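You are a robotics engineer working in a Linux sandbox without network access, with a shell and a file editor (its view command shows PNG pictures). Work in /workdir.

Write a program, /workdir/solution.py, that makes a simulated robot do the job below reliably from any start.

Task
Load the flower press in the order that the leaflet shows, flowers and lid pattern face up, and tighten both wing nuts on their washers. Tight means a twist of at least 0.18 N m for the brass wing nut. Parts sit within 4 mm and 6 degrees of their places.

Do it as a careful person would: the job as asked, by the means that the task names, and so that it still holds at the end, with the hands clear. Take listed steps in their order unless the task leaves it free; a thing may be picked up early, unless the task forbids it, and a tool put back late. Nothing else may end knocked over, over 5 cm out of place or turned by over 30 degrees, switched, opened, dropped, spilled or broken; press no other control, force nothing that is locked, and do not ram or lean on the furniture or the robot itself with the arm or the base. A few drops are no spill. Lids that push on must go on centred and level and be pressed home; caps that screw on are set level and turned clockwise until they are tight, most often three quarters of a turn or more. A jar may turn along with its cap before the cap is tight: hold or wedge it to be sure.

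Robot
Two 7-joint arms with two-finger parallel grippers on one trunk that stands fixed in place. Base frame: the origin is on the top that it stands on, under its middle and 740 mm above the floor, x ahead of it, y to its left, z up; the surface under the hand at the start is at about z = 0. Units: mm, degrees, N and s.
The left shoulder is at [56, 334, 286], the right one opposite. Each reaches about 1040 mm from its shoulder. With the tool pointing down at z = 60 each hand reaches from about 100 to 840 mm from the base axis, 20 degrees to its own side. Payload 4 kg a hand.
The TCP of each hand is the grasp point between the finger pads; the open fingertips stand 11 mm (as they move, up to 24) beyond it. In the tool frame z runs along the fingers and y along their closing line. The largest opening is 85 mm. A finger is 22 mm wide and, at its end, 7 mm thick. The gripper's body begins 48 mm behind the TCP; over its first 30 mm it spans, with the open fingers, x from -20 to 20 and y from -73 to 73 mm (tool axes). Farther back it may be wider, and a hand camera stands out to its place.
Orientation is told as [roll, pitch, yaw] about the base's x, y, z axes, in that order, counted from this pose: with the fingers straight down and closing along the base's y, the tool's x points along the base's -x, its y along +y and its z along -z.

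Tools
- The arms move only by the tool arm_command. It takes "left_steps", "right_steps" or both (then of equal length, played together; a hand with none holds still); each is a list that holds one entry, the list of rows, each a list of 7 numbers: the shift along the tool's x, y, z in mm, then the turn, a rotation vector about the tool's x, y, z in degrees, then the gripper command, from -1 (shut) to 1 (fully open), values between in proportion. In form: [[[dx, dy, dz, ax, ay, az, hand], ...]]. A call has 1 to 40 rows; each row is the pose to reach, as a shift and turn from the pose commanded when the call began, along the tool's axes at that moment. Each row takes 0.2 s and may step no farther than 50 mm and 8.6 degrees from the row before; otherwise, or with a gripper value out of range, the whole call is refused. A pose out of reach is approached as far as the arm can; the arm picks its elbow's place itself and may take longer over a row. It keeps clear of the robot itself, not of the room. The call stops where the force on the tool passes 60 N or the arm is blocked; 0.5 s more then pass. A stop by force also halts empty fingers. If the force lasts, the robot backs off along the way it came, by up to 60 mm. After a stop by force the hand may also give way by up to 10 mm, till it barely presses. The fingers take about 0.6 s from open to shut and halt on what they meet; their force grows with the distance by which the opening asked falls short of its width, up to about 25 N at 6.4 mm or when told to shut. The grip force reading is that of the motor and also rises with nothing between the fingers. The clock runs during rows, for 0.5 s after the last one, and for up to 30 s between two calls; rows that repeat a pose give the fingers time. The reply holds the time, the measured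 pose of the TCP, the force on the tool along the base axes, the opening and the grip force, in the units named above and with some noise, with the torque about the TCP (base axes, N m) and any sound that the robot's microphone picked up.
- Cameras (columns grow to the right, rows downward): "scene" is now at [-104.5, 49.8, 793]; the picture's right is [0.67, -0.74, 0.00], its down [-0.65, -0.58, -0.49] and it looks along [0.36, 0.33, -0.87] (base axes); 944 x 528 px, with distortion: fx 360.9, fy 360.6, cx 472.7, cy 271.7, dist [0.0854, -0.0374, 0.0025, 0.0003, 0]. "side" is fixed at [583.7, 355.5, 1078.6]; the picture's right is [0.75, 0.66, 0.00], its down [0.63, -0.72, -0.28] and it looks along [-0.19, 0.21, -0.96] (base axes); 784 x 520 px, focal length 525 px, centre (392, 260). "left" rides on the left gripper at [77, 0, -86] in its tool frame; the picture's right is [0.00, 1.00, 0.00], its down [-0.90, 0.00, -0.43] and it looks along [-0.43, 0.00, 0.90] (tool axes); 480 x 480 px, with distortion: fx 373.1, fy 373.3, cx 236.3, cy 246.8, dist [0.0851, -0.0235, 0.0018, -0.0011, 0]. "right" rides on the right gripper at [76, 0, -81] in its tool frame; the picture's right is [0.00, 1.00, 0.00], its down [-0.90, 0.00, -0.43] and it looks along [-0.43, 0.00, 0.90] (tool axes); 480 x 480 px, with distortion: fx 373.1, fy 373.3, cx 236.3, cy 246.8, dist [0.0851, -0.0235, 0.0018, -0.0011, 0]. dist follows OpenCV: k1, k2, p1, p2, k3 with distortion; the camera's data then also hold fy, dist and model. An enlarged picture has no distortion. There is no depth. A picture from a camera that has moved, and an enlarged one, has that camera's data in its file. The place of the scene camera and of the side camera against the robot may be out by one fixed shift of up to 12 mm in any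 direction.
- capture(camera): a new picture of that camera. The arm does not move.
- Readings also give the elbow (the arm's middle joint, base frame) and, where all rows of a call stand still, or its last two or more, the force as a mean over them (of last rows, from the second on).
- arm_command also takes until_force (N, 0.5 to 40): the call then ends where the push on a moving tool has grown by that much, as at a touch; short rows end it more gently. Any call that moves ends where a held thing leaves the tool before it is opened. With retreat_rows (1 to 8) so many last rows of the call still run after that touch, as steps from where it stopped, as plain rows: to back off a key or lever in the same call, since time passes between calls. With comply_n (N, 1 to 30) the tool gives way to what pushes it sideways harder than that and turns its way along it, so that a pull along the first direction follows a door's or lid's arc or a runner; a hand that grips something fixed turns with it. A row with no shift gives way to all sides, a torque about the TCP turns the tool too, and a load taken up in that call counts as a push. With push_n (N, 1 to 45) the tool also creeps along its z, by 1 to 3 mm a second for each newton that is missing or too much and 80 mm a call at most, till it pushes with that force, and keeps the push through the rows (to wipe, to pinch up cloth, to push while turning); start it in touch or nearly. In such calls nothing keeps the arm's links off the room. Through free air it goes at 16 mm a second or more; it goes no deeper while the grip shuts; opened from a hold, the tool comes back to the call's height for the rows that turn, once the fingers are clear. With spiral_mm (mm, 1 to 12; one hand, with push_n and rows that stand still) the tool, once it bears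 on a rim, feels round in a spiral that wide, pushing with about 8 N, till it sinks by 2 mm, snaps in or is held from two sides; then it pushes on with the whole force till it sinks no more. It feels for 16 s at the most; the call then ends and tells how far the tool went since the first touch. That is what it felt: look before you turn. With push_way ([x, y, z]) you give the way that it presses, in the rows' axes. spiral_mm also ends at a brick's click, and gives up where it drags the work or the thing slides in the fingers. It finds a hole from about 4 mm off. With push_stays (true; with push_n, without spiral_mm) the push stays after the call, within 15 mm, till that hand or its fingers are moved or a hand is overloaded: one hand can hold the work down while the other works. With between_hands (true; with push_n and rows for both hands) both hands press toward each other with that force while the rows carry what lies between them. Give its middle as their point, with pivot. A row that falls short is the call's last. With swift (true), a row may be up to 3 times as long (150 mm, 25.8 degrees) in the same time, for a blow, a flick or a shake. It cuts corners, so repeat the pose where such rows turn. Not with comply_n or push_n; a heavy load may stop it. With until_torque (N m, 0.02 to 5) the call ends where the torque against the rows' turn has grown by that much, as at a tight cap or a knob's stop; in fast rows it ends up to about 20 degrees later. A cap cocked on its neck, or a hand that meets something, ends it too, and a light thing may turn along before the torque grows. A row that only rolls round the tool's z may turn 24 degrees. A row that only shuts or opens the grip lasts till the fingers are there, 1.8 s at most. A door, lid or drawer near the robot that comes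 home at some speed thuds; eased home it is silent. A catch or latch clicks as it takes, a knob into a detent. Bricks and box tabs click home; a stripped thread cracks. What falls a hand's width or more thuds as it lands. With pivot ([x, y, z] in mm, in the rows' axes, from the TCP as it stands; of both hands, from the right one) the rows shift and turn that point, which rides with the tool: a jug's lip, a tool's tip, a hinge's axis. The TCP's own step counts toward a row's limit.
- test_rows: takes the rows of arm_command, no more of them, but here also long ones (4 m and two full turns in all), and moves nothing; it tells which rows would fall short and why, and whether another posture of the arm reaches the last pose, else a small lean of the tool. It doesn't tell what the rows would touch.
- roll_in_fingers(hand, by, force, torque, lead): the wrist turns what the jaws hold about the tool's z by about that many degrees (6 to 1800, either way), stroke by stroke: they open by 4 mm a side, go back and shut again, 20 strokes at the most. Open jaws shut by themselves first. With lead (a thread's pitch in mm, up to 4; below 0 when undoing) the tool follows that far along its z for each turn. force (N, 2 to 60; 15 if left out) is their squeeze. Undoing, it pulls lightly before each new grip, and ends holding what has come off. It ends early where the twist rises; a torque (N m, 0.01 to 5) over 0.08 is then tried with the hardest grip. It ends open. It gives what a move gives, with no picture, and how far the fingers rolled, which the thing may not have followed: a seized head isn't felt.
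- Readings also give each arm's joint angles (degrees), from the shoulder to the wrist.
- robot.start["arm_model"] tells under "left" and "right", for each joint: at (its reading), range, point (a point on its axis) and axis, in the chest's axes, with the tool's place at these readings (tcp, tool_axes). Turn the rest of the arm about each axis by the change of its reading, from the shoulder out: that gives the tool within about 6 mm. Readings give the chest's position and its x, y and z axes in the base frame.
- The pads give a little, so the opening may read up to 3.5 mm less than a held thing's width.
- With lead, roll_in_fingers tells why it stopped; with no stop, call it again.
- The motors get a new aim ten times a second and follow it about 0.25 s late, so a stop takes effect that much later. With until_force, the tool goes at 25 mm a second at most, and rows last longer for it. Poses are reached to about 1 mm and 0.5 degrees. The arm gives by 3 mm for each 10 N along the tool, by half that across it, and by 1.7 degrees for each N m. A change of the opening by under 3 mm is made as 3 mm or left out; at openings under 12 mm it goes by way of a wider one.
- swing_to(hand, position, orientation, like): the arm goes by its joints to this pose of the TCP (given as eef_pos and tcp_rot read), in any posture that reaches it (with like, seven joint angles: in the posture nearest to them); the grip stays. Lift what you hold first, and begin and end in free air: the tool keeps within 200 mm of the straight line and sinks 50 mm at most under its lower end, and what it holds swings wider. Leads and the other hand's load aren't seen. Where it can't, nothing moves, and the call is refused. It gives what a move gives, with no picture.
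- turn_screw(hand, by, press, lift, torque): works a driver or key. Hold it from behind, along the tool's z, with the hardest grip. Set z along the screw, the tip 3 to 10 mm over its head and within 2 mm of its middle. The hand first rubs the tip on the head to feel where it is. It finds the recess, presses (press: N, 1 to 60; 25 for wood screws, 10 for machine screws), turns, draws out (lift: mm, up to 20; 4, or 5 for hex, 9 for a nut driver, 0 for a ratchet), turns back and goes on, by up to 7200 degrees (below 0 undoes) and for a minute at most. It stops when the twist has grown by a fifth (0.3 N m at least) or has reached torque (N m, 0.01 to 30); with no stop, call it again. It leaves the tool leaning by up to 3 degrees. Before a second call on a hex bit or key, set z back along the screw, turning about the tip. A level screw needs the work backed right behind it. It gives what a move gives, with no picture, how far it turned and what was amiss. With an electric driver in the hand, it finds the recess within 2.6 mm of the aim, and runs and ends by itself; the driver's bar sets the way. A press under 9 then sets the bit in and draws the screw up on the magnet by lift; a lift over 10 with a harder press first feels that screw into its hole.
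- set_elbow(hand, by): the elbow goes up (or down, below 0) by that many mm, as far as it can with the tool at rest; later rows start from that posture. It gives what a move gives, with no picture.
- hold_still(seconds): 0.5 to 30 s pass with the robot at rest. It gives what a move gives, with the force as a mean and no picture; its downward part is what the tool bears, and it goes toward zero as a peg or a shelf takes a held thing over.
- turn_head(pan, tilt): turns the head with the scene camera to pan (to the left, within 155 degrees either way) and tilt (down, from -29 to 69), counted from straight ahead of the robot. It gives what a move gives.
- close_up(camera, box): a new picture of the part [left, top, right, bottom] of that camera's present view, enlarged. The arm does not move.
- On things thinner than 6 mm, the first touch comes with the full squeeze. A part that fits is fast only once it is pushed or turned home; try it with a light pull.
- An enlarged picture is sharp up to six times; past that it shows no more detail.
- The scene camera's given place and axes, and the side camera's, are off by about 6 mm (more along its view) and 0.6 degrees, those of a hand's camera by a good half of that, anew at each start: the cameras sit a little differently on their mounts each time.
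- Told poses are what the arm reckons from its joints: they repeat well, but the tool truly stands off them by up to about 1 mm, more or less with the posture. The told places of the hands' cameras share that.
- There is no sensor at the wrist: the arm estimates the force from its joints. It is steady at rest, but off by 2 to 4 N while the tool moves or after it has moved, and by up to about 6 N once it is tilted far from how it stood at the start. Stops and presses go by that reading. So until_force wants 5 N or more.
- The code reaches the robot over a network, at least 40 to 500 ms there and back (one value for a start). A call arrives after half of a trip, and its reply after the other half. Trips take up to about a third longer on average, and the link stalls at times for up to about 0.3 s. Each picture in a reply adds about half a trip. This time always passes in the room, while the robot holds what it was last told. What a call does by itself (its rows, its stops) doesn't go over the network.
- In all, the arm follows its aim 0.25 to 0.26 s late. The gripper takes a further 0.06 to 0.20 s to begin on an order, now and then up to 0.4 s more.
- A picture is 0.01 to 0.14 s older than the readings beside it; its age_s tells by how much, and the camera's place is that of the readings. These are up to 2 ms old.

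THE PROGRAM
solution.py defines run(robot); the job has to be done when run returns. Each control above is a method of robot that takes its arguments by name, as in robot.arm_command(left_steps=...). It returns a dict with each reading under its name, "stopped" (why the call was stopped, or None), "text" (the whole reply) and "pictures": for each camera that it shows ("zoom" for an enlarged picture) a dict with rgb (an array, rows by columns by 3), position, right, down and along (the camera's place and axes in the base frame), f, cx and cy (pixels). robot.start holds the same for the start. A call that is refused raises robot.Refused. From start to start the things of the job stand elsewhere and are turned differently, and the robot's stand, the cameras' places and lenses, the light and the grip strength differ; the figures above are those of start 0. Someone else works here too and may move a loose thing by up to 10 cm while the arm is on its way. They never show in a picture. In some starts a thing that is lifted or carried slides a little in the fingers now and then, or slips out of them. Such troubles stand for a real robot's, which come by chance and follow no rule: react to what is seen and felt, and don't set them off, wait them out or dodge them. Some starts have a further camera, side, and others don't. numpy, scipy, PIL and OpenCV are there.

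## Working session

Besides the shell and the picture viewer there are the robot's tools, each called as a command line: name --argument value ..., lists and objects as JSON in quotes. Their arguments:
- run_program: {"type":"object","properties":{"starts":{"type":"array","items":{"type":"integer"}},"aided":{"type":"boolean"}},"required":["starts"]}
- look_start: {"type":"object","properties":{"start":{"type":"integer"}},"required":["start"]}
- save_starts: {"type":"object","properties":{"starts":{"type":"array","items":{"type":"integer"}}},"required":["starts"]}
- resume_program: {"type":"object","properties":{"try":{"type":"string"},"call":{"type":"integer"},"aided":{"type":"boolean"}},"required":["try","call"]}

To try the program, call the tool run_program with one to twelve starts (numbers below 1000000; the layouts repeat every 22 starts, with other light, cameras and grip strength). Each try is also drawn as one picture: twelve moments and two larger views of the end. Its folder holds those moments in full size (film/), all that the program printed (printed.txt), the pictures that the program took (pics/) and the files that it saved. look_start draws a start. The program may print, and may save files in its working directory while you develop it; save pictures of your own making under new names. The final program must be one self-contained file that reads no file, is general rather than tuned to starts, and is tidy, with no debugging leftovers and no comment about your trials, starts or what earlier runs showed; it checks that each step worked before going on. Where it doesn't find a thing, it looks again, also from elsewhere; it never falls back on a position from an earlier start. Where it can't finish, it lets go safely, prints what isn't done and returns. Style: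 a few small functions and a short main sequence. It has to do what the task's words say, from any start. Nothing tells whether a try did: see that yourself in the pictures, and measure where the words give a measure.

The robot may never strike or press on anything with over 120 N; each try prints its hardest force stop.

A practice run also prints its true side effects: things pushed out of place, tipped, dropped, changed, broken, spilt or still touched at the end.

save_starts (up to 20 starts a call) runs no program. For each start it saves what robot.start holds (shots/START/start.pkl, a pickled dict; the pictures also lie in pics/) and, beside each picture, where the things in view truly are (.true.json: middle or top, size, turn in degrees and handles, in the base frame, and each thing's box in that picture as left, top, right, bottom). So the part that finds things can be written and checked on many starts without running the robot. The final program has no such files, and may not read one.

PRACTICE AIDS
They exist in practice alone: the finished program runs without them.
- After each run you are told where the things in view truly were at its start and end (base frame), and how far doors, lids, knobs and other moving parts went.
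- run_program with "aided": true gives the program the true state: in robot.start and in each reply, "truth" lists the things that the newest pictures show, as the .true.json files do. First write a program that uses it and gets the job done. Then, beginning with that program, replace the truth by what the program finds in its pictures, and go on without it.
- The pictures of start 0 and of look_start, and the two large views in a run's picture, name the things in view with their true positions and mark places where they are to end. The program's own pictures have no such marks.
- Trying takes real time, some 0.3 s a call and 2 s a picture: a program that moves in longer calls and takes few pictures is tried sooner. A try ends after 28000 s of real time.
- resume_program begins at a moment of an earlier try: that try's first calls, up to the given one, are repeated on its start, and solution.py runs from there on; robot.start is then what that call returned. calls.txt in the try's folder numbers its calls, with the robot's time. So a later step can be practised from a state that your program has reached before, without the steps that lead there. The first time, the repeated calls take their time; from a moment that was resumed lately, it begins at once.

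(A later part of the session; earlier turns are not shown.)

```bash
cd /workdir && md5sum solution.py old/final_run060.py && cat dev/faces2.py && python dev/faces2.py 060 && python dev/t70.py 060
```

```text
8cff398c40c6fc98a0ca0ca49c74077c  solution.py
8cff398c40c6fc98a0ca0ca49c74077c  old/final_run060.py
"""python dev/faces2.py RUN -> view/b.png: per start, the look at the stack after each release"""
import sys,glob,os,cv2,json,re,numpy as np
sys.path.insert(0,'/workdir/dev'); from mont import mont
ims=[];labs=[]
for run in sorted(glob.glob(f'/workdir/runs/{sys.argv[1]}_start*')):
    if not os.path.exists(run+'/calls.txt'): continue
    fs=sorted((f for f in glob.glob(run+'/pics/*.png') if not os.path.basename(f).startswith('000')),key=lambda f:int(os.path.basename(f).split('_')[0]))
    t=''.join('z' if 'zoom' in f else 'C' for f in fs)
    picks=[fs[m.start()+4] for m in re.finditer('(?=zCCzCzz)',t)][:9]
    for f in picks+[None]*(9-len(picks)):
        ims.append(cv2.imread(f)[85:255,30:450] if f else np.zeros((170,420,3),np.uint8)); labs.append(run.split('start')[1] if picks and f==picks[0] else '')
mont(ims,9,170,'/workdir/view/b.png',labs)
060_start68 720_zoom rise -0.30 (-0.31) side -0.01  sup 0.95 0.39 1.00 slope 0.52 z 49.4
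060_start68 1008_zoom rise -0.33 (-0.30) side 0.02  sup 0.96 0.40 0.90 slope 0.49 z 48.9
060_start69 696_zoom rise -0.30 (-0.31) side -0.00  sup 0.95 0.68 1.00 slope 0.51 z 55.1
060_start69 955_zoom rise -0.34 (-0.36) side 0.00  sup 0.96 0.83 0.88 slope 0.52 z 54.0
060_start70 698_zoom rise -0.39 (-0.34) side 0.02  sup 0.95 0.45 0.95 slope 0.54 z 50.7
060_start70 1012_zoom rise -0.35 (-0.34) side 0.00  sup 0.95 0.63 1.00 slope 0.51 z 51.9
060_start71 761_zoom rise -0.36 (-0.33) side 0.00  sup 0.95 0.65 1.00 slope 0.49 z 52.6
060_start71 1020_zoom rise -0.30 (-0.33) side 0.00  sup 0.95 0.80 0.98 slope 0.53 z 53.3
060_start72 618_zoom rise -0.54 (-0.23) side -0.27  sup 0.95 0.46 0.55 slope 0.52 z 61.1
060_start72 909_zoom rise -0.62 (-0.33) side 0.13  sup 0.96 0.45 0.76 slope 0.54 z 59.9
060_start74 629_zoom rise -0.29 (-0.31) side 0.02  sup 0.96 0.58 1.00 slope 0.52 z 51.5
060_start74 881_zoom rise -0.29 (-0.27) side -0.01  sup 0.95 0.66 1.00 slope 0.52 z 51.8
060_start76 682_zoom rise -0.25 (-0.38) side 0.01  sup 0.95 0.50 1.00 slope 0.53 z 56.4
060_start76 939_zoom rise -0.48 (-0.36) side -0.02  sup 0.95 0.45 1.00 slope 0.53 z 56.6
060_start77 598_zoom rise -0.32 (-0.33) side 0.01  sup 0.95 0.70 1.00 slope 0.50 z 55.1
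060_start77 869_zoom rise -0.37 (-0.37) side 0.03  sup 0.94 0.68 0.95 slope 0.54 z 55.1
060_start78 675_zoom rise -0.33 (-0.36) side 0.00  sup 0.94 0.66 1.00 slope 0.52 z 54.9
060_start78 1001_zoom rise -0.39 (-0.38) side 0.00  sup 0.93 0.89 1.00 slope 0.52 z 54.1
060_start79 679_zoom rise -0.29 (-0.30) side 0.01  sup 0.93 0.84 1.00 slope 0.49 z 54.0
060_start79 975_zoom rise -0.31 (-0.29) side -0.01  sup 0.91 0.80 0.98 slope 0.51 z 53.9
060_start79 1015_zoom rise -0.32 (-0.34) side 0.00  sup 0.95 0.75 1.00 slope 0.49 z 54.2
060_start80 624_zoom rise -0.38 (-0.30) side -0.01  sup 0.95 0.50 1.00 slope 0.50 z 55.9
060_start80 885_zoom rise -0.33 (-0.34) side 0.01  sup 0.97 0.61 1.00 slope 0.53 z 55.1
060_start83 695_zoom rise -0.03 (-0.33) side 0.06  sup 0.95 0.44 0.79 slope 0.54 z 58.6
060_start83 950_zoom rise -0.09 (-0.44) side 0.07  sup 0.95 0.41 0.69 slope 0.54 z 59.0/workdir/dev/t70.py:11: DeprecationWarning: Arrays of 2-dimensional vectors are deprecated. Use arrays of 3-dimensional vectors instead. (deprecated in NumPy 2.0)
  h=(top.place-tip.place)[:2]@slope/(slope@slope); side=np.cross(slope,(top.place-tip.place)[:2])/norm(slope)
/workdir/dev/t70.py:11: DeprecationWarning: Arrays of 2-dimensional vectors are deprecated. Use arrays of 3-dimensional vectors instead. (deprecated in NumPy 2.0)
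  h=(top.place-tip.place)[:2]@slope/(slope@slope); side=np.cross(slope,(top.place-tip.place)[:2])/norm(slope)
/workdir/dev/t70.py:11: DeprecationWarning: Arrays of 2-dimensional vectors are deprecated. Use arrays of 3-dimensional vectors instead. (deprecated in NumPy 2.0)
  h=(top.place-tip.place)[:2]@slope/(slope@slope); side=np.cross(slope,(top.place-tip.place)[:2])/norm(slope)
/workdir/dev/t70.py:11: DeprecationWarning: Arrays of 2-dimensional vectors are deprecated. Use arrays of 3-dimensional vectors instead. (deprecated in NumPy 2.0)
  h=(top.place-tip.place)[:2]@slope/(slope@slope); side=np.cross(slope,(top.place-tip.place)[:2])/norm(slope)
/workdir/dev/t70.py:11: DeprecationWarning: Arrays of 2-dimensional vectors are deprecated. Use arrays of 3-dimensional vectors instead. (deprecated in NumPy 2.0)
  h=(top.place-tip.place)[:2]@slope/(slope@slope); side=np.cross(slope,(top.place-tip.place)[:2])/norm(slope)
/workdir/dev/t70.py:11: DeprecationWarning: Arrays of 2-dimensional vectors are deprecated. Use arrays of 3-dimensional vectors instead. (deprecated in NumPy 2.0)
  h=(top.place-tip.place)[:2]@slope/(slope@slope); side=np.cross(slope,(top.place-tip.place)[:2])/norm(slope)
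/workdir/dev/t70.py:11: DeprecationWarning: Arrays of 2-dimensional vectors are deprecated. Use arrays of 3-dimensional vectors instead. (deprecated in NumPy 2.0)
  h=(top.place-tip.place)[:2]@slope/(slope@slope); side=np.cross(slope,(top.place-tip.place)[:2])/norm(slope)
/workdir/dev/t70.py:11: DeprecationWarning: Arrays of 2-dimensional vectors are deprecated. Use arrays of 3-dimensional vectors instead. (deprecated in NumPy 2.0)
  h=(top.place-tip.place)[:2]@slope/(slope@slope); side=np.cross(slope,(top.place-tip.place)[:2])/norm(slope)
```

View /workdir/view/b.png

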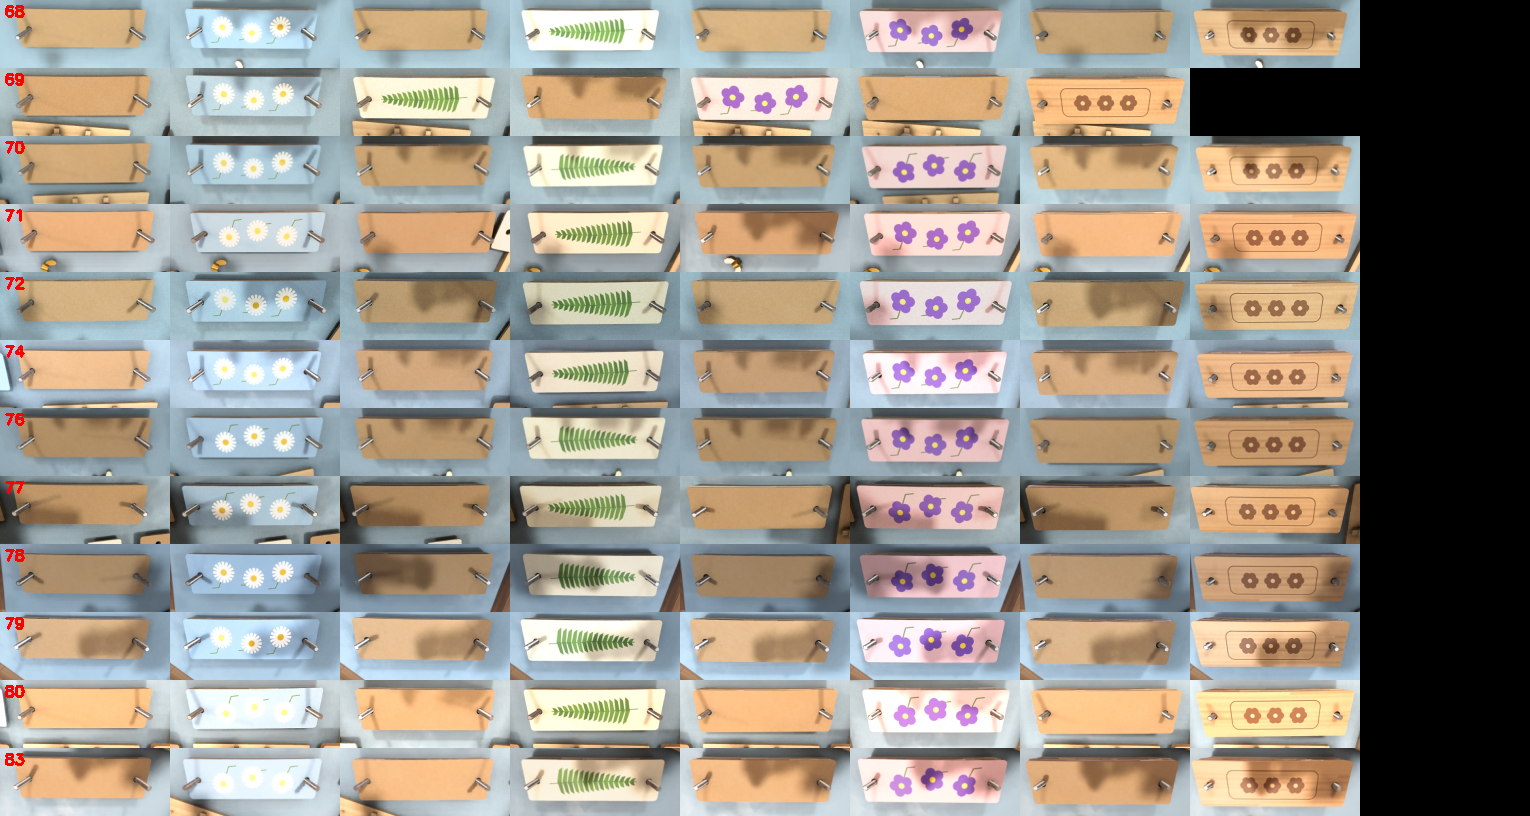

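```bash
cd /workdir && cat src/h_nuts.py
```

```text
# Standing a wing nut up and setting it on its bolt

def settled(bench, view, nut):
    """The nut's pose slid along the line of sight until it rests on the surface that it is nearest to."""
    low = nut.at(NUT_CORNERS)[:, 2].min()
    drop = min((level - low for level in (0, DECK, bench.press.place[2] + bench.top)), key=abs)
    return Pose(view.slid(nut.place, nut.place[2] + drop), nut.axes) if abs(drop) < 3 else nut


def nut_near(bench, nut):
    """An enlarged picture from where the hand is, and the nut in it near this pose and the same way round."""
    close = close_look(bench, nut.at(NUT_MIDDLE), 32)
    seen = nut_in(close, nut.at(NUT_MIDDLE), 12, nut)
    log('nut', ps(seen))
    expect(seen.support > 0.6, 'the nut is not where it was')
    return close, seen if seen.axes[:, 0] @ nut.axes[:, 0] > 0 else seen.turned(UP * 180)


def measure_nut(bench, nut):
    """The nut that rests on a surface near this pose."""
    return settled(bench, *nut_near(bench, nut))


def close_in(bench, nut, grip_for):
    """Hover a little way behind the grip for a nut, and measure the nut until both agree."""
    for _ in range(3):
        grip = grip_for(nut)
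        expect(bench.hand.ease(grip) > -3, 'the nut is out of reach as it lies')
        bench.hand.travel(grip @ HOVER)
        nut = measure_nut(bench, nut)
        change = grip.inverse() @ grip_for(nut)
        if norm(change.place) < 6 and norm(turn_of(change.axes)) < 8:
            return nut
        expect(norm(turn_of(change.axes)) < 30, 'the nut does not lie as it did')
    raise Trouble('the nut does not keep still')


def top_grip(nut, twist, lean, shift):
    """A grip from above, turned by this much from the line of the wings; also the width and the depth that it takes."""
    corners, yaw = nut.at(NUT_CORNERS), nut.yaw + 90 + twist
    across = corners @ spin(yaw)[:, 1]
    middle = (corners[across < across.min() + 1].mean(0) + corners[across > across.max() - 1].mean(0)) / 2
    height = max(corners[:, 2].min() + 0.5 + abs(lean) / 5, middle[2] - 8)
    tips = Pose([*middle[:2], height], attitude(yaw, lean)) + spin(yaw)[:, 0] * shift
    return tips @ Pose([0, 0, -finger_length(np.ptp(across))]), np.ptp(across), middle[2] - height


def best_top_grip(bench, nut, twists):
    """The worth, twist, lean and shift of the plainest grip that clears the press, has the nut in sight and has not failed."""
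    def worth(twist, lean, shift):
        grip, width, _ = top_grip(nut, twist, lean, shift)
        return (grip_worth(bench, grip, width, nut.at(NUT_MIDDLE), 1)
                - abs(wrap(twist, 180)) / 3.5 - abs(lean) / 2 - abs(shift) / 2)

    return max((worth(twist, lean, shift), twist, lean, shift)
               for twist in twists for lean in (0, 12, -12) for shift in (0, 5, -5))


def take_from_above(bench, nut, twists):
    worth, *choice = best_top_grip(bench, nut, twists)
    if worth < CRAMPED and bench.make_room(nut.at(NUT_CORNERS)):
        worth, *choice = best_top_grip(bench, nut, twists)
    log('twist', np.round(choice), round(worth), round(bench.clearance(nut.at(NUT_CORNERS))))
    bench.hand.grip(top_grip(nut, *choice)[1] + 10)
    nut = close_in(bench, nut, lambda nut: top_grip(nut, *choice)[0])
    grip, width, depth = top_grip(nut, *choice)
    bench.pinch(nut, NUT_CORNERS, grip, width, depth - 1)


def leaning_grip(nut):
    """The grip on a lying nut's wing tips from which the hand can stand it up."""
    corner = Pose(nut.at(UP * 14.5), attitude(bearing(nut.axes[:, 2]), 50)).lifted_to(nut.at(NUT_CORNERS)[:, 2].min() + 1)
    return corner @ Pose([11, 0, -finger_length(SPAN)])


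def over_lid(bench, end, axes):
    """The tool's pose with these axes that holds the nut just over the middle of the lid, a little towards one end."""
    nut = Pose([0, 0, 0], axes) @ bench.held
    fingertips = block([-11, 11], [0], [finger_length(bench.hand.gap)]) @ axes.T
    low = np.vstack([nut.at(NUT_CORNERS), fingertips])[:, 2].min()
    return Pose(bench.press.at([15 * end, 0, bench.top + 0.6 - low]) - nut.at(NUT_MIDDLE) * [1, 1, 0], axes)


def set_down(bench, pose):
    """Lower the held nut to the lid, let it go and draw back; tell how it was laid and how it lies."""
    hand = bench.hand
    hand.travel(pose + UP * 20)
    hand.feel(hand.trimmed(pose), 6)
    say(hand, 'set down')
    expect(bench.holds(), 'the nut has slipped out of the fingers')
    laid = hand.now @ bench.held
    bench.release(SPAN + 11)
    hand.move(hand.aim @ Pose([0, 0, -45]), step=15)
    return laid, measure_nut(bench, laid)


def lay_on_lid(bench, end, nut):
    """Bring a nut to the lid: upright, or lying with its wings level and to a side from which the hand can lean in."""
    def worth(pose):
        laid = pose @ bench.held
        grips = [leaning_grip(Pose(laid.place, spin(play) @ laid.axes)) for play in (-20, 20) if laid.tilt > 45]
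        return min(bench.merit(grip) for grip in grips + [pose]) + sum(bench.hand.ease(grip) for grip in grips) / 100

    for _ in range(4):
        take_from_above(bench, nut, [*range(0, 360, 30), *(bench.press.yaw - nut.yaw + np.arange(0, 360, 90))])
        lean = angles_of(bench.hand.aim.axes)[1]
        held = Pose(UP, attitude(0, lean)) @ bench.held
        lean -= np.copysign(np.clip(held.tilt - 92, 0, 30), held.axes[0, 2]) * (bench.hand.gap > SPAN - 2)
        bench.find_press()
        laid, nut = set_down(bench, max((over_lid(bench, end, attitude(yaw, lean)) for yaw in range(0, 360, 10)), key=worth))
        if nut.tilt < 15 or nut.tilt < 104 and nut.axes[:, 2] @ laid.axes[:, 2] > 0.93:
            return nut
    raise Trouble('the nut does not lie as it is laid')


def stand_up(bench, end, nut):
    """Take a nut that lies on the lid with the hand leaning one way, and set it down with the hand leaning the other."""
    nut = close_in(bench, nut, leaning_grip)
    bench.pinch(nut, NUT_CORNERS, leaning_grip(nut), SPAN, 2.5)
    check_part(bench, NUT)
    yaw, lean, _ = angles_of(bench.hand.aim.axes)
    lean = max(lean - (bench.hand.aim @ bench.held).tilt + 10, -40)
    poses = (over_lid(bench, end, attitude(yaw + k, lean)) for k in sorted(range(-180, 180, 15), key=abs))
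    _, nut = set_down(bench, max(poses, key=bench.merit))
    expect(nut.tilt < 15, 'the nut did not stay upright')
    return nut


def fit_nut(bench, end):
    """Find a wing nut, get it upright and set it on a bolt."""
    if bench.left_at is not None and nut_on(bench, end):
        return
    nut, _ = find_part(bench, end, brass_spots, nut_in, NUT_MIDDLE, 36)
    nut = lay_on_lid(bench, end, nut)
    take_from_above(bench, stand_up(bench, end, nut) if nut.tilt > 45 else nut, (0, 180))
    check_part(bench, NUT)
    expect((bench.hand.aim @ bench.held).tilt < 15, 'the nut did not stay upright')
    put_on_bolt(bench, end, NUT, LEAD_IN - 0.4)
    expect(nut_on(bench, end), 'the nut does not stand on the bolt')


def nut_on(bench, end):
    """The nut that stands on this bolt, or None."""
    view = bench.find_press()
    guess = bench.bolt(end, BOLT_TOP - LEAD_IN - 3)
    nut = nut_in(bench.hand.enlarge(view, guess.at(NUT_MIDDLE), 28), guess.at(NUT_MIDDLE), 6)
    log('NUT ON?', ps(nut), nut.place - guess.place)
    return nut if nut.support > 0.6 and nut.tilt < 8 and nut.gap_to(guess) < 3 and nut.place[2] < BOLT_TOP - 2 else None


# Tightening

PUSH, TIGHT, LEAST_TIGHT = 40.0, 0.35, 0.24
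BOLT_TIP = Shape([ring(2)], pitch=0.3)


def on_wings(nut, turned=0.0, depth=-1.5, lean=(0, 0, 0)):
    """The tool's pose with the wings between the fingertips, which are aimed this far under the top of the hub."""
    hub = Pose(nut.place + UP * (HUB_HEIGHT - depth), turn(lean) @ attitude(nut.yaw - turned))
    return hub @ Pose([0, 0, -finger_length(4)])


def reach_over(bench, end):
    """Measure the nut on a bolt from close by, and bring the open fingers round it with half a turn to go."""
    hand, nut = bench.hand, nut_on(bench, end)
    expect(nut, 'there is no nut on the bolt')
    flip = max((0, 180), key=lambda flip: min(hand.ease(on_wings(nut, flip + turned)) for turned in range(0, 181, 15)))
    nut = nut.turned(UP * flip)
    hand.grip(SPAN + 11)
    hand.travel(on_wings(nut) + UP * 45)
    _, nut = nut_near(bench, nut)
    log('over', ps(nut))
    expect(nut.tilt < 8, 'the nut does not stand on the bolt')
    nut = Pose(nut.place, spin(nut.yaw))
    hand.sink(on_wings(nut))
    return nut


def shut_on_wings(hand):
    hand.grip(0)
    expect(2 < hand.gap < 6, 'the fingers have not shut on the wings')


def let_go_of_wings(hand, nut, turned):
    """Take the weight off before opening, and open wide before rising."""
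    hand.move(on_wings(nut, turned, 1), step=6)
    hand.grip(SPAN + 11)


def swing_back(hand, nut):
    """Go back by half a turn with the fingers open; tell the nut's pose one stroke further down."""
    nut, turned = nut + UP * -PITCH / 2, wrap(nut.yaw - angles_of(hand.aim.axes)[0] - 90) + 90
    hand.play([on_wings(nut, angle) for angle in (*np.linspace(turned, 0, 9), 0)])
    return nut


def free_stroke(hand, nut):
    """Half a turn of a nut that runs freely, under a light push that keeps the press still."""
    shut_on_wings(hand)
    hand.play([on_wings(nut, turned, 5.5) for turned in (0, *np.linspace(0, 180, 9), 180)])
    say(hand, 'free')
    let_go_of_wings(hand, nut, 180)


def follow_press(bench, end, nut):
    """Look past the fingers at the lid, to see how far the press has turned along with the nut; tell its yaw."""
    view, lid = bench.hand.look(), Pose(UP)
    pivot = Pose(nut.place, bench.press.axes).lifted_to(bench.press.place[2] + bench.top)
    for angle in (0, -3, -6, -10, -14, -19):
        if lid.support < 0.9:
            fit = refine([view], LID, pivot.turned(UP * angle) @ Pose([-end * HOLE, 0, 0]), (1, 1, 0, 0, 0, 2), 2.5, 0.8)
            lid = max(lid, fit, key=lambda pose: pose.support)
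    log('   lid', round(wrap(lid.yaw - pivot.yaw), 1), round(lid.support, 2), round(lid.seen, 2))
    if lid.support > 0.78:
        bench.press = lid + UP * -bench.top
    return bench.press.yaw


def idle_twists(hand, nut):
    """What the twist reads while the open fingers turn on nothing; this offset differs from posture to posture."""
    twists = []
    for turned in range(10, 121, 10):
        hand.move(on_wings(nut, turned), step=4)
        twists.append(hand.torque[2])
    swing_back(hand, nut)
    log('IDLE', np.array(twists))
    return twists


def net_twist(twists, count):
    """The mean of so many last readings of the twist, less what they were before the nut came down."""
    return np.mean(twists[-count:]) - np.median(twists[:-7])


def firm_stroke(bench, end, nut, twists):
    """Up to half a turn in small steps, noting the twist; tell the twist if the nut has got tight.

    The hand bears down hard and leans towards the far end of the press, so that the table's friction holds it."""
    hand, give, lean = bench.hand, np.zeros(3), bench.press.axes[:, 1] * -3 * end
    yaw = follow_press(bench, end, nut)
    shut_on_wings(hand)
    try:
        for turned in [0] * 5 + list(range(10, 181, 10)):
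            give += (hand.force - UP * PUSH) / [3, 3, 4] * (0.3 if turned else 1)
            expect(not hand.move(on_wings(nut, turned, 0, lean) + give, step=4), 'the hand was stopped on the nut')
            twists += [hand.torque[2]] if turned else []
            log('  firm', turned, hand.force, hand.torque[2], give, hand.gap, round(wrap(angles_of(hand.now.axes)[0] - nut.yaw + turned), 1))
            if net_twist(twists, 4) > TIGHT:
                return net_twist(twists, 4)
            if turned and turned % 20 == 0 and abs(wrap(follow_press(bench, end, nut) - yaw)) > 6:
                expect(net_twist(twists, 2) > LEAST_TIGHT, 'the press turns along before the nut is tight')
                return net_twist(twists, 2)
        return None
    finally:
        hand.move(on_wings(nut, turned - 10, 0, lean) + give)
        let_go_of_wings(hand, nut, turned - 10)


def gap_under(bench, nut):
    """How far a nut on a bolt stands over its washer, told by where the bolt's tip shows in its hub."""
    close, nut = nut_near(bench, nut)
    hub = close.slid(nut.at(UP * HUB_HEIGHT), BOLT_TOP)
    tip = locate(close, BOLT_TIP, [Pose(hub)], 1.5, 0.1, (0.5, 0.5, 0, 0, 0, 0))
    expect(tip.support > 0.5, 'the bolt does not show in the nut')
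    slant = (hub - close.eye)[:2] / (close.eye - hub)[2]
    over_tip = (hub - tip.place)[:2] @ slant / (slant @ slant)
    log('GAP %.2f tip %.2f' % (BOLT_TOP + over_tip - HUB_HEIGHT - WASHER_THICKNESS - bench.top, tip.support))
    return BOLT_TOP + over_tip - HUB_HEIGHT - WASHER_THICKNESS - bench.top


def tighten_nut(bench, end):
    """Run a nut down its bolt and tighten it on its washer."""
    hand, nut = bench.hand, reach_over(bench, end)
    seat = bench.press.place[2] + bench.top + WASHER_THICKNESS
    while min(nut.place[2], BOLT_TOP - LEAD_IN) > seat + 1.7 * PITCH:
        free_stroke(hand, nut)
        follow_press(bench, end, nut)
        nut = swing_back(hand, nut)
    ck(bench, f'rundown{end}')
    twists = idle_twists(hand, nut)
    for _ in range(7):
        twist = firm_stroke(bench, end, nut, twists)
        if twist:
            nut = nut_on(bench, end)
            expect(nut and gap_under(bench, nut) < 0.3, 'the nut does not sit down on its washer')
            bench.posts[end] = SPAN / 2 + 2, seat + 20
            return print(f'A wing nut is tight at {twist:.2f} N m.')
        nut = swing_back(hand, nut)
    raise Trouble('the nut does not get tight')
```

```bash
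cd /workdir && cat dev/x14.py; cat dev/pics.py; tail -150 runs/060_start79/calls.txt | awk '{printf "%s:%s:%s ",$1,$2,substr($4,1,3)}'; echo; ls runs/060_start79/film
```

```text
STATE={'side': 'left', 'shoulder': [55.9, 333.59999999999997, 285.8], 'mount': [0, 0, 0, 0, 0, 0], 'camera': [[76.2, 0.3000000000000682, -87.5], [[-0.0012881698017391044, -0.9030725237115607, -0.4294861552318013], [0.9999985903797606, -0.0007007680332245733, -0.001525831791375637], [0.0010769665982979792, -0.4294875153498604, 0.9030721534304718]]], 'aim': None, 'aim_gap': 45.0, 'bench': {'top': ('V', 52.6), 'press': ('P', [[419, 601, 0], [[-0.32556815445715664, -0.9455185755993168, 0.0], [0.9455185755993168, -0.32556815445715664, 0.0], [0.0, 0.0, 1.0]]])}}
def run(robot):
    b=resume(robot,STATE); hand=b.hand
    hand.move(hand.aim+UP*60)
    b.find_press(); b.posts[-1]=19,75
    print(achieve(b,partial(tighten_nut,b,1),4))
    log('AGAIN on the tight nut')
    print(achieve(b,partial(tighten_nut,b,1),4))
"""python dev/pics.py RUN t0 t1 [capture] -> files of pictures taken between these robot times"""
import sys,glob,os
def pics(run,t0,t1,kind=('capture','close_up')):
    calls=[l.split() for l in open(f'/workdir/runs/{run}/calls.txt') if l[0].isdigit()]
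    calls=[c for c in calls if c[3] in('capture','close_up')]
    fs=sorted((f for f in glob.glob(f'/workdir/runs/{run}/pics/*.png') if not os.path.basename(f).startswith('000')),key=lambda f:int(os.path.basename(f).split('_')[0]))
    calls=calls[len(calls)-len(fs):]
    return [f for c,f in zip(calls,fs) if t0<=float(c[1])<=t1 and c[3] in kind]
if __name__=='__main__': print(' '.join(pics(sys.argv[1],float(sys.argv[2]),float(sys.argv[3]),sys.argv[4:] or ('capture','close_up'))))
812:1352.4:arm 813:1353.8:arm 814:1357.7:arm 815:1358.0:cap 816:1359.7:arm 817:1361.3:arm 818:1362.7:arm 819:1363.9:arm 820:1365.0:arm 821:1366.2:arm 822:1367.6:arm 823:1369.0:arm 824:1369.3:cap 825:1371.0:arm 826:1372.4:arm 827:1372.7:cap 828:1374.3:arm 829:1375.7:arm 830:1376.0:cap 831:1377.5:arm 832:1378.9:arm 833:1379.2:cap 834:1380.8:arm 835:1382.1:arm 836:1382.4:cap 837:1384.0:arm 838:1385.4:arm 839:1385.7:cap 840:1387.5:arm 841:1389.0:arm 842:1389.2:cap 843:1390.8:arm 844:1392.2:arm 845:1392.5:cap 846:1394.0:arm 847:1395.4:arm 848:1395.7:cap 849:1397.5:arm 850:1399.2:arm 851:1400.6:arm 852:1404.6:arm 853:1404.9:cap 854:1406.6:arm 855:1408.2:arm 856:1409.6:arm 857:1410.8:arm 858:1411.9:arm 859:1413.1:arm 860:1414.5:arm 861:1415.9:arm 862:1416.1:cap 863:1418.0:arm 864:1419.3:arm 865:1419.6:cap 866:1421.2:arm 867:1422.6:arm 868:1422.8:cap 869:1424.4:arm 870:1425.8:arm 871:1426.1:cap 872:1427.6:arm 873:1429.0:arm 874:1429.3:cap 875:1430.8:arm 876:1432.2:arm 877:1432.5:cap 878:1434.3:arm 879:1435.7:arm 880:1435.9:cap 881:1437.5:arm 882:1438.9:arm 883:1439.2:cap 884:1440.7:arm 885:1442.1:arm 886:1442.4:cap 887:1444.2:arm 888:1446.0:arm 889:1447.4:arm 890:1451.3:arm 891:1451.6:cap 892:1453.2:arm 893:1454.8:arm 894:1456.2:arm 895:1457.3:arm 896:1458.5:arm 897:1459.7:arm 898:1461.1:arm 899:1462.5:arm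 900:1462.7:cap 901:1464.5:arm 902:1465.9:arm 903:1466.2:cap 904:1467.7:arm 905:1469.1:arm 906:1469.4:cap 907:1471.0:arm 908:1472.5:arm 909:1472.8:cap 910:1474.5:arm 911:1476.3:arm 912:1477.7:arm 913:1478.6:arm 914:1480.0:arm 915:1483.4:arm 916:1485.9:set 917:1486.1:cap 918:1486.9:clo 919:1490.1:arm 920:1497.9:arm 921:1500.9:set 922:1501.2:cap 923:1501.6:clo 924:1505.9:arm 925:1507.3:arm 926:1508.7:arm 927:1510.0:arm 928:1511.4:arm 929:1512.8:arm 930:1514.2:arm 931:1515.6:arm 932:1517.0:arm 933:1518.3:arm 934:1519.7:arm 935:1521.1:arm 936:1522.5:arm 937:1523.8:arm 938:1525.2:arm 939:1528.1:arm 940:1528.4:cap 941:1530.0:arm 942:1531.6:arm 943:1533.0:arm 944:1534.1:arm 945:1535.3:arm 946:1536.5:arm 947:1537.9:arm 948:1539.2:arm 949:1539.5:cap 950:1541.1:arm 951:1542.5:arm 952:1542.8:cap 953:1544.6:arm 954:1546.3:arm 955:1547.7:arm 956:1550.9:arm 957:1551.2:cap 958:1552.0:clo 959:1554.3:cap 960:1554.8:clo 961:1558.6:arm 
00_0s.png
01_42s.png
02_85s.png
03_175s.png
04_250s.png
05_348s.png
06_546s.png
07_751s.png
08_976s.png
09_1146s.png
10_1339s.png
11_1559s.png
```

View /workdir/runs/060_start79/film.png

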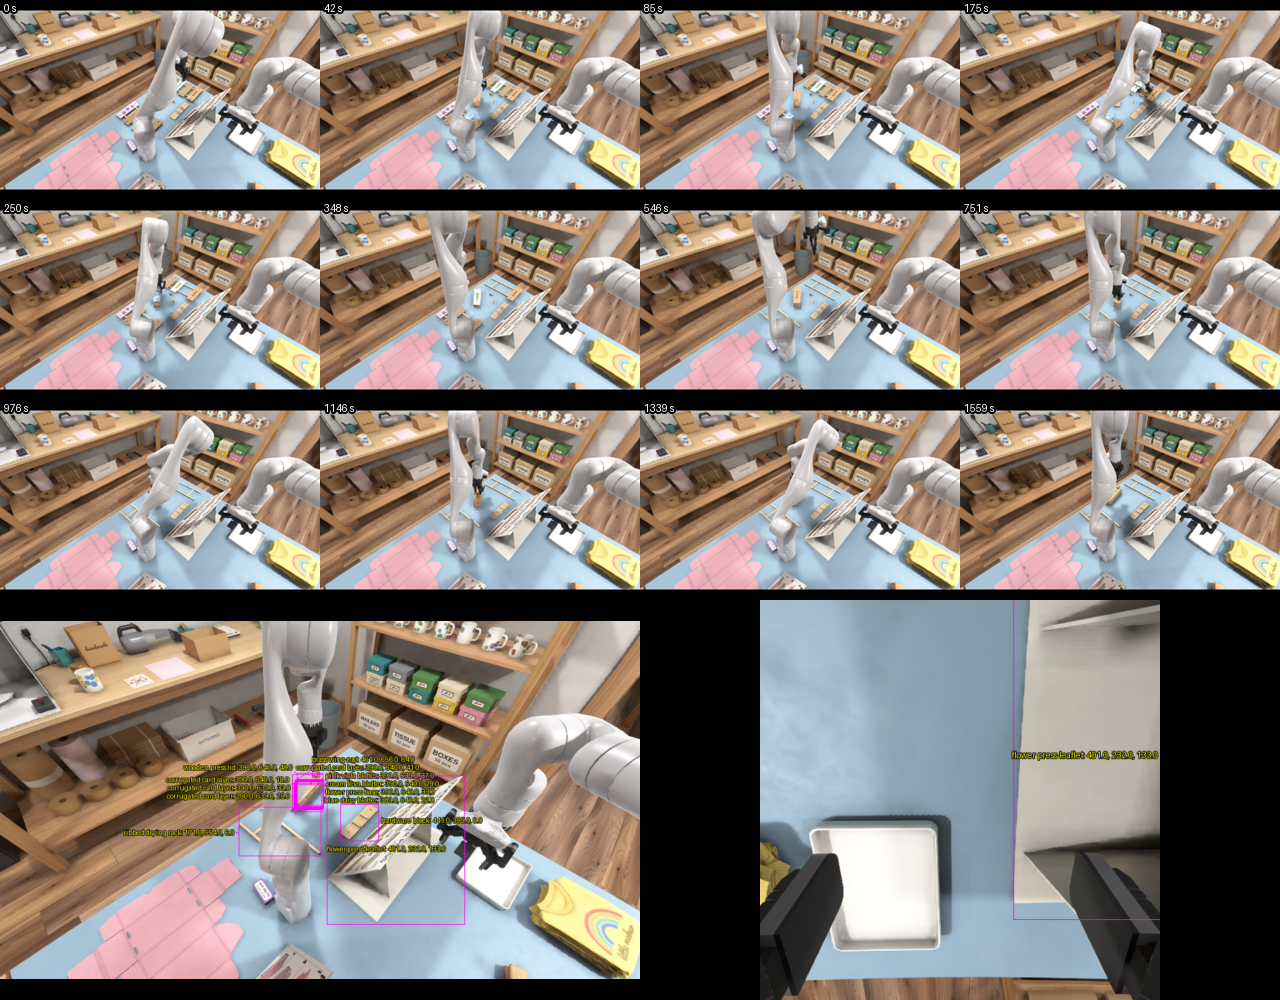

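```bash
cd /workdir && cat dev/t70.py; cat dev/tw.py; cat src/f_small.py src/g_washers.py
```

```text
exec(open('/workdir/dev/ld.py').read())
import re
TIP=Shape([ring(2)],pitch=0.3); TOP=Shape([ring(6),ring(3.25)],pitch=0.3)
d0=ckd('044_start34','left0'); d0['mount']=[0]*6
def rise(v):
    guess=v.slid(v.eye+v.axes@np.append((np.array(v.rgb.shape[:2])/2-v.centre)/v.focal,1),64)
    nut=nut_in(v,guess,6)
    top=refine([v],TOP,Pose(v.slid(nut.at(UP*10),65)),(1,1,0,0,0,0),0.6,0.1)
    tip=locate(v,TIP,[Pose(top.place)],1.5,0.1,(0.5,0.5,0,0,0,0))
    s=(top.place-v.eye); slope=s[:2]/-s[2]
    h=(top.place-tip.place)[:2]@slope/(slope@slope); side=np.cross(slope,(top.place-tip.place)[:2])/norm(slope)
    tip2=locate(v,TIP,[Pose(v.slid(nut.at(UP*10),65))],1.5,0.1,(0.5,0.5,0,0,0,0))
    h2=(v.slid(nut.at(UP*10),65)-tip2.place)[:2]@slope/(slope@slope)
    return 'rise %.2f (%.2f) side %.2f  sup %.2f %.2f %.2f slope %.2f z %.1f'%(h,h2,side,nut.support,top.support,tip.support,norm(slope),nut.place[2])
def finals(run):
    calls=[l.split() for l in open(f'/workdir/runs/{run}/calls.txt') if l[0].isdigit() and l.split()[3]!='hold_still']
    t=''.join({'arm_command':'a','capture':'C','close_up':'z','set_elbow':'e','swing_to':'s'}[c[3]] for c in calls)
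    fs=sorted((f for f in glob.glob(f'/workdir/runs/{run}/pics/*.png') if not os.path.basename(f).startswith('000')),key=lambda f:int(os.path.basename(f).split('_')[0]))
    idx=np.cumsum([c in 'Cz' for c in t]); idx=idx-idx[-1]+len(fs)-1
    return [os.path.basename(fs[idx[m.end()-1]])[:-4] for m in re.finditer(r'(Caa|Caaaaaaaa)Ca{4,7}e?a?Cz',t) if m.start()>len(t)/2]
if __name__=='__main__':
    from multiprocessing import Pool
    def job(run):
        names=finals(run) if not run.startswith('048') else [os.path.basename(sorted(glob.glob(f'/workdir/runs/{run}/pics/*zoom.png'))[-1])[:-4]]
        return '\n'.join(f'{run} {n} '+rise(pic(run,n,45,d0)) for n in names)
    runs=[os.path.basename(r) for p in sys.argv[1:] for r in sorted(glob.glob(f'/workdir/runs/{p}_start*')) if os.path.exists(r+'/calls.txt')]
    with Pool(8) as p:
        for o in p.imap(job,runs): print(o)
"""twist readings of the firm strokes in dev logs"""
import sys,glob,re,numpy as np
for f in sorted(sum((glob.glob(f'/workdir/runs/{r}_start*/log.txt') for r in sys.argv[1:]),[])):
    cur=[];out=[]
    for l in open(f):
        m=re.search(r'firm (\d+) \[(.*?)\] (\S+) \[',l)
        if m: cur.append((int(m[1]),float(m[3])))
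        elif 'DONE' in l and cur: out.append(cur);cur=[]
    if cur: out.append(cur)
    for c in out:
        s='';prev=999
        z=[t for a,t in c[:5]]
        run=[t for a,t in c if a]
        print(f.split('/')[-2],'zero',' '.join('%3d'%(100*t) for t in z),'| n=%d first3 %3d med %3d |'%(len(run),100*np.mean(run[:3]),100*np.median(run[:-7] or [0])),' '.join('%d'%(100*t) for t in run[-11:]))


# Seeing the washers and the wing nuts

WASHER_WIDTH, WASHER_THICKNESS = 20.0, 2.0
RIM = ring(WASHER_WIDTH / 2, UP * WASHER_THICKNESS, 48)
WASHER_CORNERS = np.vstack([RIM, RIM * [1, 1, 0]])
WASHER = Shape([RIM, ring(3.4, UP * WASHER_THICKNESS)], [WASHER_CORNERS], pitch=0.5)
DECK_TOP = Shape([rounded(DECK_LENGTH, DECK_WIDTH)], pitch=2.0)

SPAN, HUB_HEIGHT, LEAD_IN, PITCH = 34.0, 10.0, 4.0, 1.0
WING = np.array([(x, y, z) for x, z in ((4.8, 1.7), (12, 4.5), (16.5, 10), (17, 14.9), (15, 18), (11, 18), (4.8, 9))
                 for y in (-1.7, 1.7)])
HUB = np.vstack([ring(6.95, count=36), ring(6, UP * HUB_HEIGHT, 36)])
NUT = Shape([ring(6, UP * HUB_HEIGHT), ring(3.25, UP * HUB_HEIGHT)], [HUB, WING, WING * [-1, 1, 1]], pitch=0.5)
NUT_CORNERS = np.vstack(NUT.solids)
NUT_MIDDLE = UP * 9
HOVER = Pose([0, 0, -56])
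CRAMPED = -20.0


def washer_spots(view):
    """Places where the picture shows a ring of a washer's size, taken to lie as high as the washers' ribs."""
    spots = seek(view, WASHER, [Pose(view.middle(RIB))], 330, 1.0)
    return [spot.place for spot in spots if spot.support > 0.35][:6]


def washer_in(view, point, radius=8.0):
    """The steel washer that lies level or tipped near this point of a surface; its pose is that of its underside."""
    level = locate(view, WASHER, [Pose(point)], radius, 0.4, (2, 2, 0, 0, 0, 0))
    if level.support:
        level = refine([view], WASHER, level, (1, 1, 0, 0, 0, 0), 0.4, 0.2)
    if level.support > 0.75:
        return level
    poses = [Pose(view.slid(point, point[2] + tilt / 6), turn(spin(yaw) @ [tilt, 0, 0]))
             for yaw in range(0, 360, 45) for tilt in (22, 40)]
    tipped = locate(view, WASHER, poses, radius, 0.4, (2, 2, 0, 12, 12, 0))
    tipped = refine([view], WASHER, tipped, (1, 1, 0, 12, 12, 0), 0.8, 0.2) if tipped.support else tipped
    return tipped if tipped.support > level.support + 0.08 else level


def brass_spots(view):
    """The middles of nut-sized patches of brass colour, the largest first, taken to lie on the table."""
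    centre = view.middle(7)
    x, y, colours, shows = view.plan(Pose(centre), [min(norm(centre - view.eye), 400)] * 2)
    red, green, blue = np.moveaxis(np.log(colours + 6), -1, 0)
    brass = shows & (green - blue > 0.5) & (green - blue > 1.2 * (red - green))
    labels, _ = ndimage.label(ndimage.binary_dilation(brass, iterations=4))
    sizes = np.bincount(labels[brass], minlength=1)
    return [centre + [x[labels == k].mean(), y[labels == k].mean(), 0] for k in np.argsort(-sizes) if 12 < sizes[k] < 900][:8]


def nut_in(view, point, radius=14.0, known=None):
    """The wing nut near this point, lying or standing either way up; its pose is that of its seating face."""
    rough = [known] if known else []
    for tilt, count in ((95, 2), (117, 1), (0, 1), (180, 1)):
        poses = [Pose(point, spin(yaw) @ turn([tilt, 0, 0])) @ Pose(-NUT_MIDDLE)
                 for yaw in np.arange(30) * (12 if tilt % 180 else 6)]
        found = seek(view, NUT, poses, radius + 9 * (tilt > 0), 0.5)[:count]
        rough += found + [pose.turned([-18, 0, 0]) for pose in found[:1] if tilt == 95]
    fits = [refine([view], NUT, pose, (4, 4, 4, 6, 6, 6), 2.5, 0.4) for pose in rough]
    fits = [refine([view], NUT, pose, (4, 4, 4, 6, 6, 6), 1.0, 0.25) for pose in fits + rough if pose.support > 0.4]
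    fits = [pose for pose in fits if abs(pose.at(NUT_MIDDLE)[2] - point[2]) < 18]
    return max(fits + [Pose(point)], key=lambda pose: pose.support * min(pose.seen + 0.4, 1))


def note_deck(bench, view):
    """Note where the washers' block stands, its y axis pointing away from the leaflet; tell whether all of it shows."""
    for rough in find_rectangles(view, DECK, DECK_LENGTH, DECK_WIDTH)[:4]:
        deck = refine([view], DECK_TOP, rough, (4, 4, 0, 0, 0, 3), 5, 0.8)
        if deck.support > 0.93 and deck.seen > 0.9:
            bench.deck = deck.turned(UP * 180 * (deck.inverse().at(bench.press.place)[1] < 0))
            log('deck', ps(deck))
            return True
    return False


def resting_place(bench, view, spot, height=0.0):
    """The point on a spot's line of sight that lies this far over the lid, a rib, the washers' block or the table."""
    places = (view.slid(spot, level + height) for level in (bench.top, RIB, DECK, 0))
    return next(place for place in places if bench.intrusion(place[None] - UP * height) > -0.1)


def find_part(bench, end, spots_in, part_in, middle, half):
    """Search for a washer or nut for this bolt; tell its pose and the last picture of it.

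    It has to show at one place from two sides, which its likeness on the leaflet does not."""
    def part_at(view, spot):
        place = resting_place(bench, view, spot, middle[2] * 0.7)
        return part_in(bench.hand.enlarge(view, place, half), place)

    def found(view):
        note_deck(bench, view)
        part = Pose(UP)
        for spot in sorted(spots_in(view), key=bench.clearance):
            if part.support < 0.7 and bench.bolt(-end).gap_to(Pose(view.slid(spot, bench.top + middle[2]))) > 15:
                part = max(part, part_at(view, spot), key=lambda pose: pose.support)
        if part.support < 0.55:
            return None
        view = bench.look_at(part.at(middle), 450, [view])
        note_deck(bench, view)
        again = part_at(view, part.at(middle))
        return (again, view) if again.support > 0.72 and again.gap_to(part) < 11 and again.place[2] < BOLT_TOP + 15 else None

    return bench.survey(found, bench.press.place if bench.left_at is None else np.append(bench.left_at[:2], 10))


def close_look(bench, point, half):
    """An enlarged picture round a point, less what the press hides of it."""
    close = bench.hand.enlarge(bench.hand.look(), point, half)
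    if 0 < bench.clearance(point) < 45:
        along = np.clip(bench.press.inverse().at(point)[0] + np.array([-45, 45]), -89, 89)
        close.hide(bench.press.at(block(along, [-28, 28], [BASE, bench.top + 1])))
    return close


def grip_worth(bench, grip, width, middle, play):
    """How well a grip suits the arm, clears the work within some play, has the part in sight and differs from failed ones."""
    cramp = max(bench.intrusion(grip.at(gripper_points(width, width + 14))) - play, 0)
    hidden = bench.intrusion(np.linspace(middle, (grip @ HOVER).at(bench.hand.camera.place), 30)) > 3
    return bench.merit(grip) - 8 * cramp - 25 * hidden - 14 * bench.missed_with(grip)


def check_part(bench, shape):
    """Measure how a washer or a nut sits in the fingers; tell the picture."""
    view = bench.hand.look()
    close = bench.hand.enlarge(view, (view.tool @ bench.held).at(bench.load.mean(0)), 23)
    bench.measure_held(close, shape, (2, 2, 2, 5, 5, 5), 0.18)
    return view


def put_on_bolt(bench, end, shape, depth):
    """Lower the held washer or nut over a bolt, to this far under its tip, and let it go."""
    hand = bench.hand
    tip, axes = bench.bolt(end), spin((hand.aim @ bench.held).yaw)

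    def tool_at(height):
        return Pose(tip.place + UP * height, axes) @ bench.held.inverse()

    axes = max((spin(yaw) @ axes for yaw in sorted(range(-180, 180, 30), key=abs)),
               key=lambda turned: bench.merit(Pose(tip.place, turned) @ bench.held.inverse()))
    for nudge in (0, 0, 0.9, -0.9):
        yaw, lean, _ = angles_of(tool_at(0).axes)
        hand.travel(tool_at(28) + spin(yaw)[:, 0] * lean / 1.8)
        view = check_part(bench, shape)
        tip = bolt_tip(hand, view, bench.bolt(end), 4.0)
        log('tip', tip.place - bench.bolt(end).place, round(tip.support, 2))
        if tip.support < 0.6:
            bench.find_press()
            tip = bench.bolt(end)
            continue
        tip = tip + hand.aim.axes[:, 0] * nudge
        hand.sink(tool_at(2))
        hand.feel(hand.trimmed(tool_at(-depth)), 6)
        say(hand, 'lowered')
        check_part(bench, shape)
        part = hand.now @ bench.held
        log('part', part.place - tip.place, round(part.tilt, 1))
        if part.place[2] < tip.place[2] - 2 and part.gap_to(tip) < 2:
            return bench.release(hand.gap + 12)
    raise Trouble('the part does not go over the bolt')


# Fitting the washers

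def rim_grip(washer, yaw, lean):
    """A grip on a washer's rim: upright and well under it, or leaning, so that the fingertips' corners get down to it."""
    corner = [-1.5, 0, -1.8 - 2.2 * (washer.tilt > 10)] if lean else [11, 0, -4]
    return Pose(washer.place, spin(yaw)) @ Pose(corner, attitude(0, lean)) @ Pose([11, 0, -finger_length(WASHER_WIDTH)])


def best_rim_grip(bench, washer, nuts):
    """The worth, yaw and lean of the plainest grip: upright only across the rib under a washer, and along a level diameter."""
    def worth(yaw, lean):
        grip = rim_grip(washer, yaw, lean)
        points = grip.at(gripper_points(WASHER_WIDTH, WASHER_WIDTH + 12))
        crowding = sum(max(21 - norm(points - nut, axis=1).min(), 0) for nut in nuts)
        return grip_worth(bench, grip, WASHER_WIDTH, washer.at(UP * 2), 2) - 5 * crowding - lean / 2

    tipped = washer.tilt > 10
    yaws = bearing(washer.axes[:, 2]) + np.array([0, 180]) if tipped else bench.deck.yaw + np.arange(0, 360, 15)
    choices = [(yaw, lean) for yaw in yaws for lean in (32, 46, 61)]
    choices += [(bench.deck.yaw + across, 0) for across in (90, 270) if not tipped and abs(washer.place[2] - RIB) < 1]
    return max((worth(*choice), *choice) for choice in choices)


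def take_washer(bench, end):
    """Find a washer, measure it from close by and take it by its rim."""
    bench.hand.grip(WASHER_WIDTH + 12)
    washer, view = find_part(bench, end, washer_spots, washer_in, UP * 0, 22)
    nuts = brass_spots(view)
    if best_rim_grip(bench, washer, nuts)[0] < CRAMPED:
        bench.make_room(washer.at(RIM))
    for _ in range(2):
        _, yaw, lean = best_rim_grip(bench, washer, nuts)
        bench.hand.travel(rim_grip(washer, yaw, lean) @ HOVER)
        close = close_look(bench, washer.place, 22)
        washer = washer_in(close, resting_place(bench, close, washer.place), 10)
        log('washer', ps(washer), 'grip', round(_), round(wrap(yaw - bench.deck.yaw)), lean, 'on deck', bench.deck.inverse().at(washer.place))
        expect(washer.support > 0.7, 'the washer is not where it was')
        if np.allclose(best_rim_grip(bench, washer, nuts)[1:], (yaw, lean), atol=8):
            break
    bench.pinch(washer, WASHER_CORNERS, rim_grip(washer, yaw, lean), WASHER_WIDTH, 3.5, gaps=(22, 19, 16) if lean else (0,))


def fit_washer(bench, end):
    """Put a washer on a bolt and see that it lies flat on the lid."""
    if bench.left_at is None or not washer_is_on(bench, end):
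        take_washer(bench, end)
        check_part(bench, WASHER)
        put_on_bolt(bench, end, WASHER, BOLT_TOP - bench.top - 5)
        expect(washer_is_on(bench, end), 'the washer does not lie round the bolt')


def washer_is_on(bench, end):
    """Whether a washer lies flat on the lid round this bolt."""
    view = bench.find_press()
    seat = bench.bolt(end, bench.top)
    washer = washer_in(bench.hand.enlarge(view, seat.place, 18), seat.place, 4)
    log('WASHER ON?', washer.place - seat.place, round(washer.support, 2))
    return washer.support > 0.6 and washer.tilt < 10 and norm(washer.place - seat.place) < 3
```

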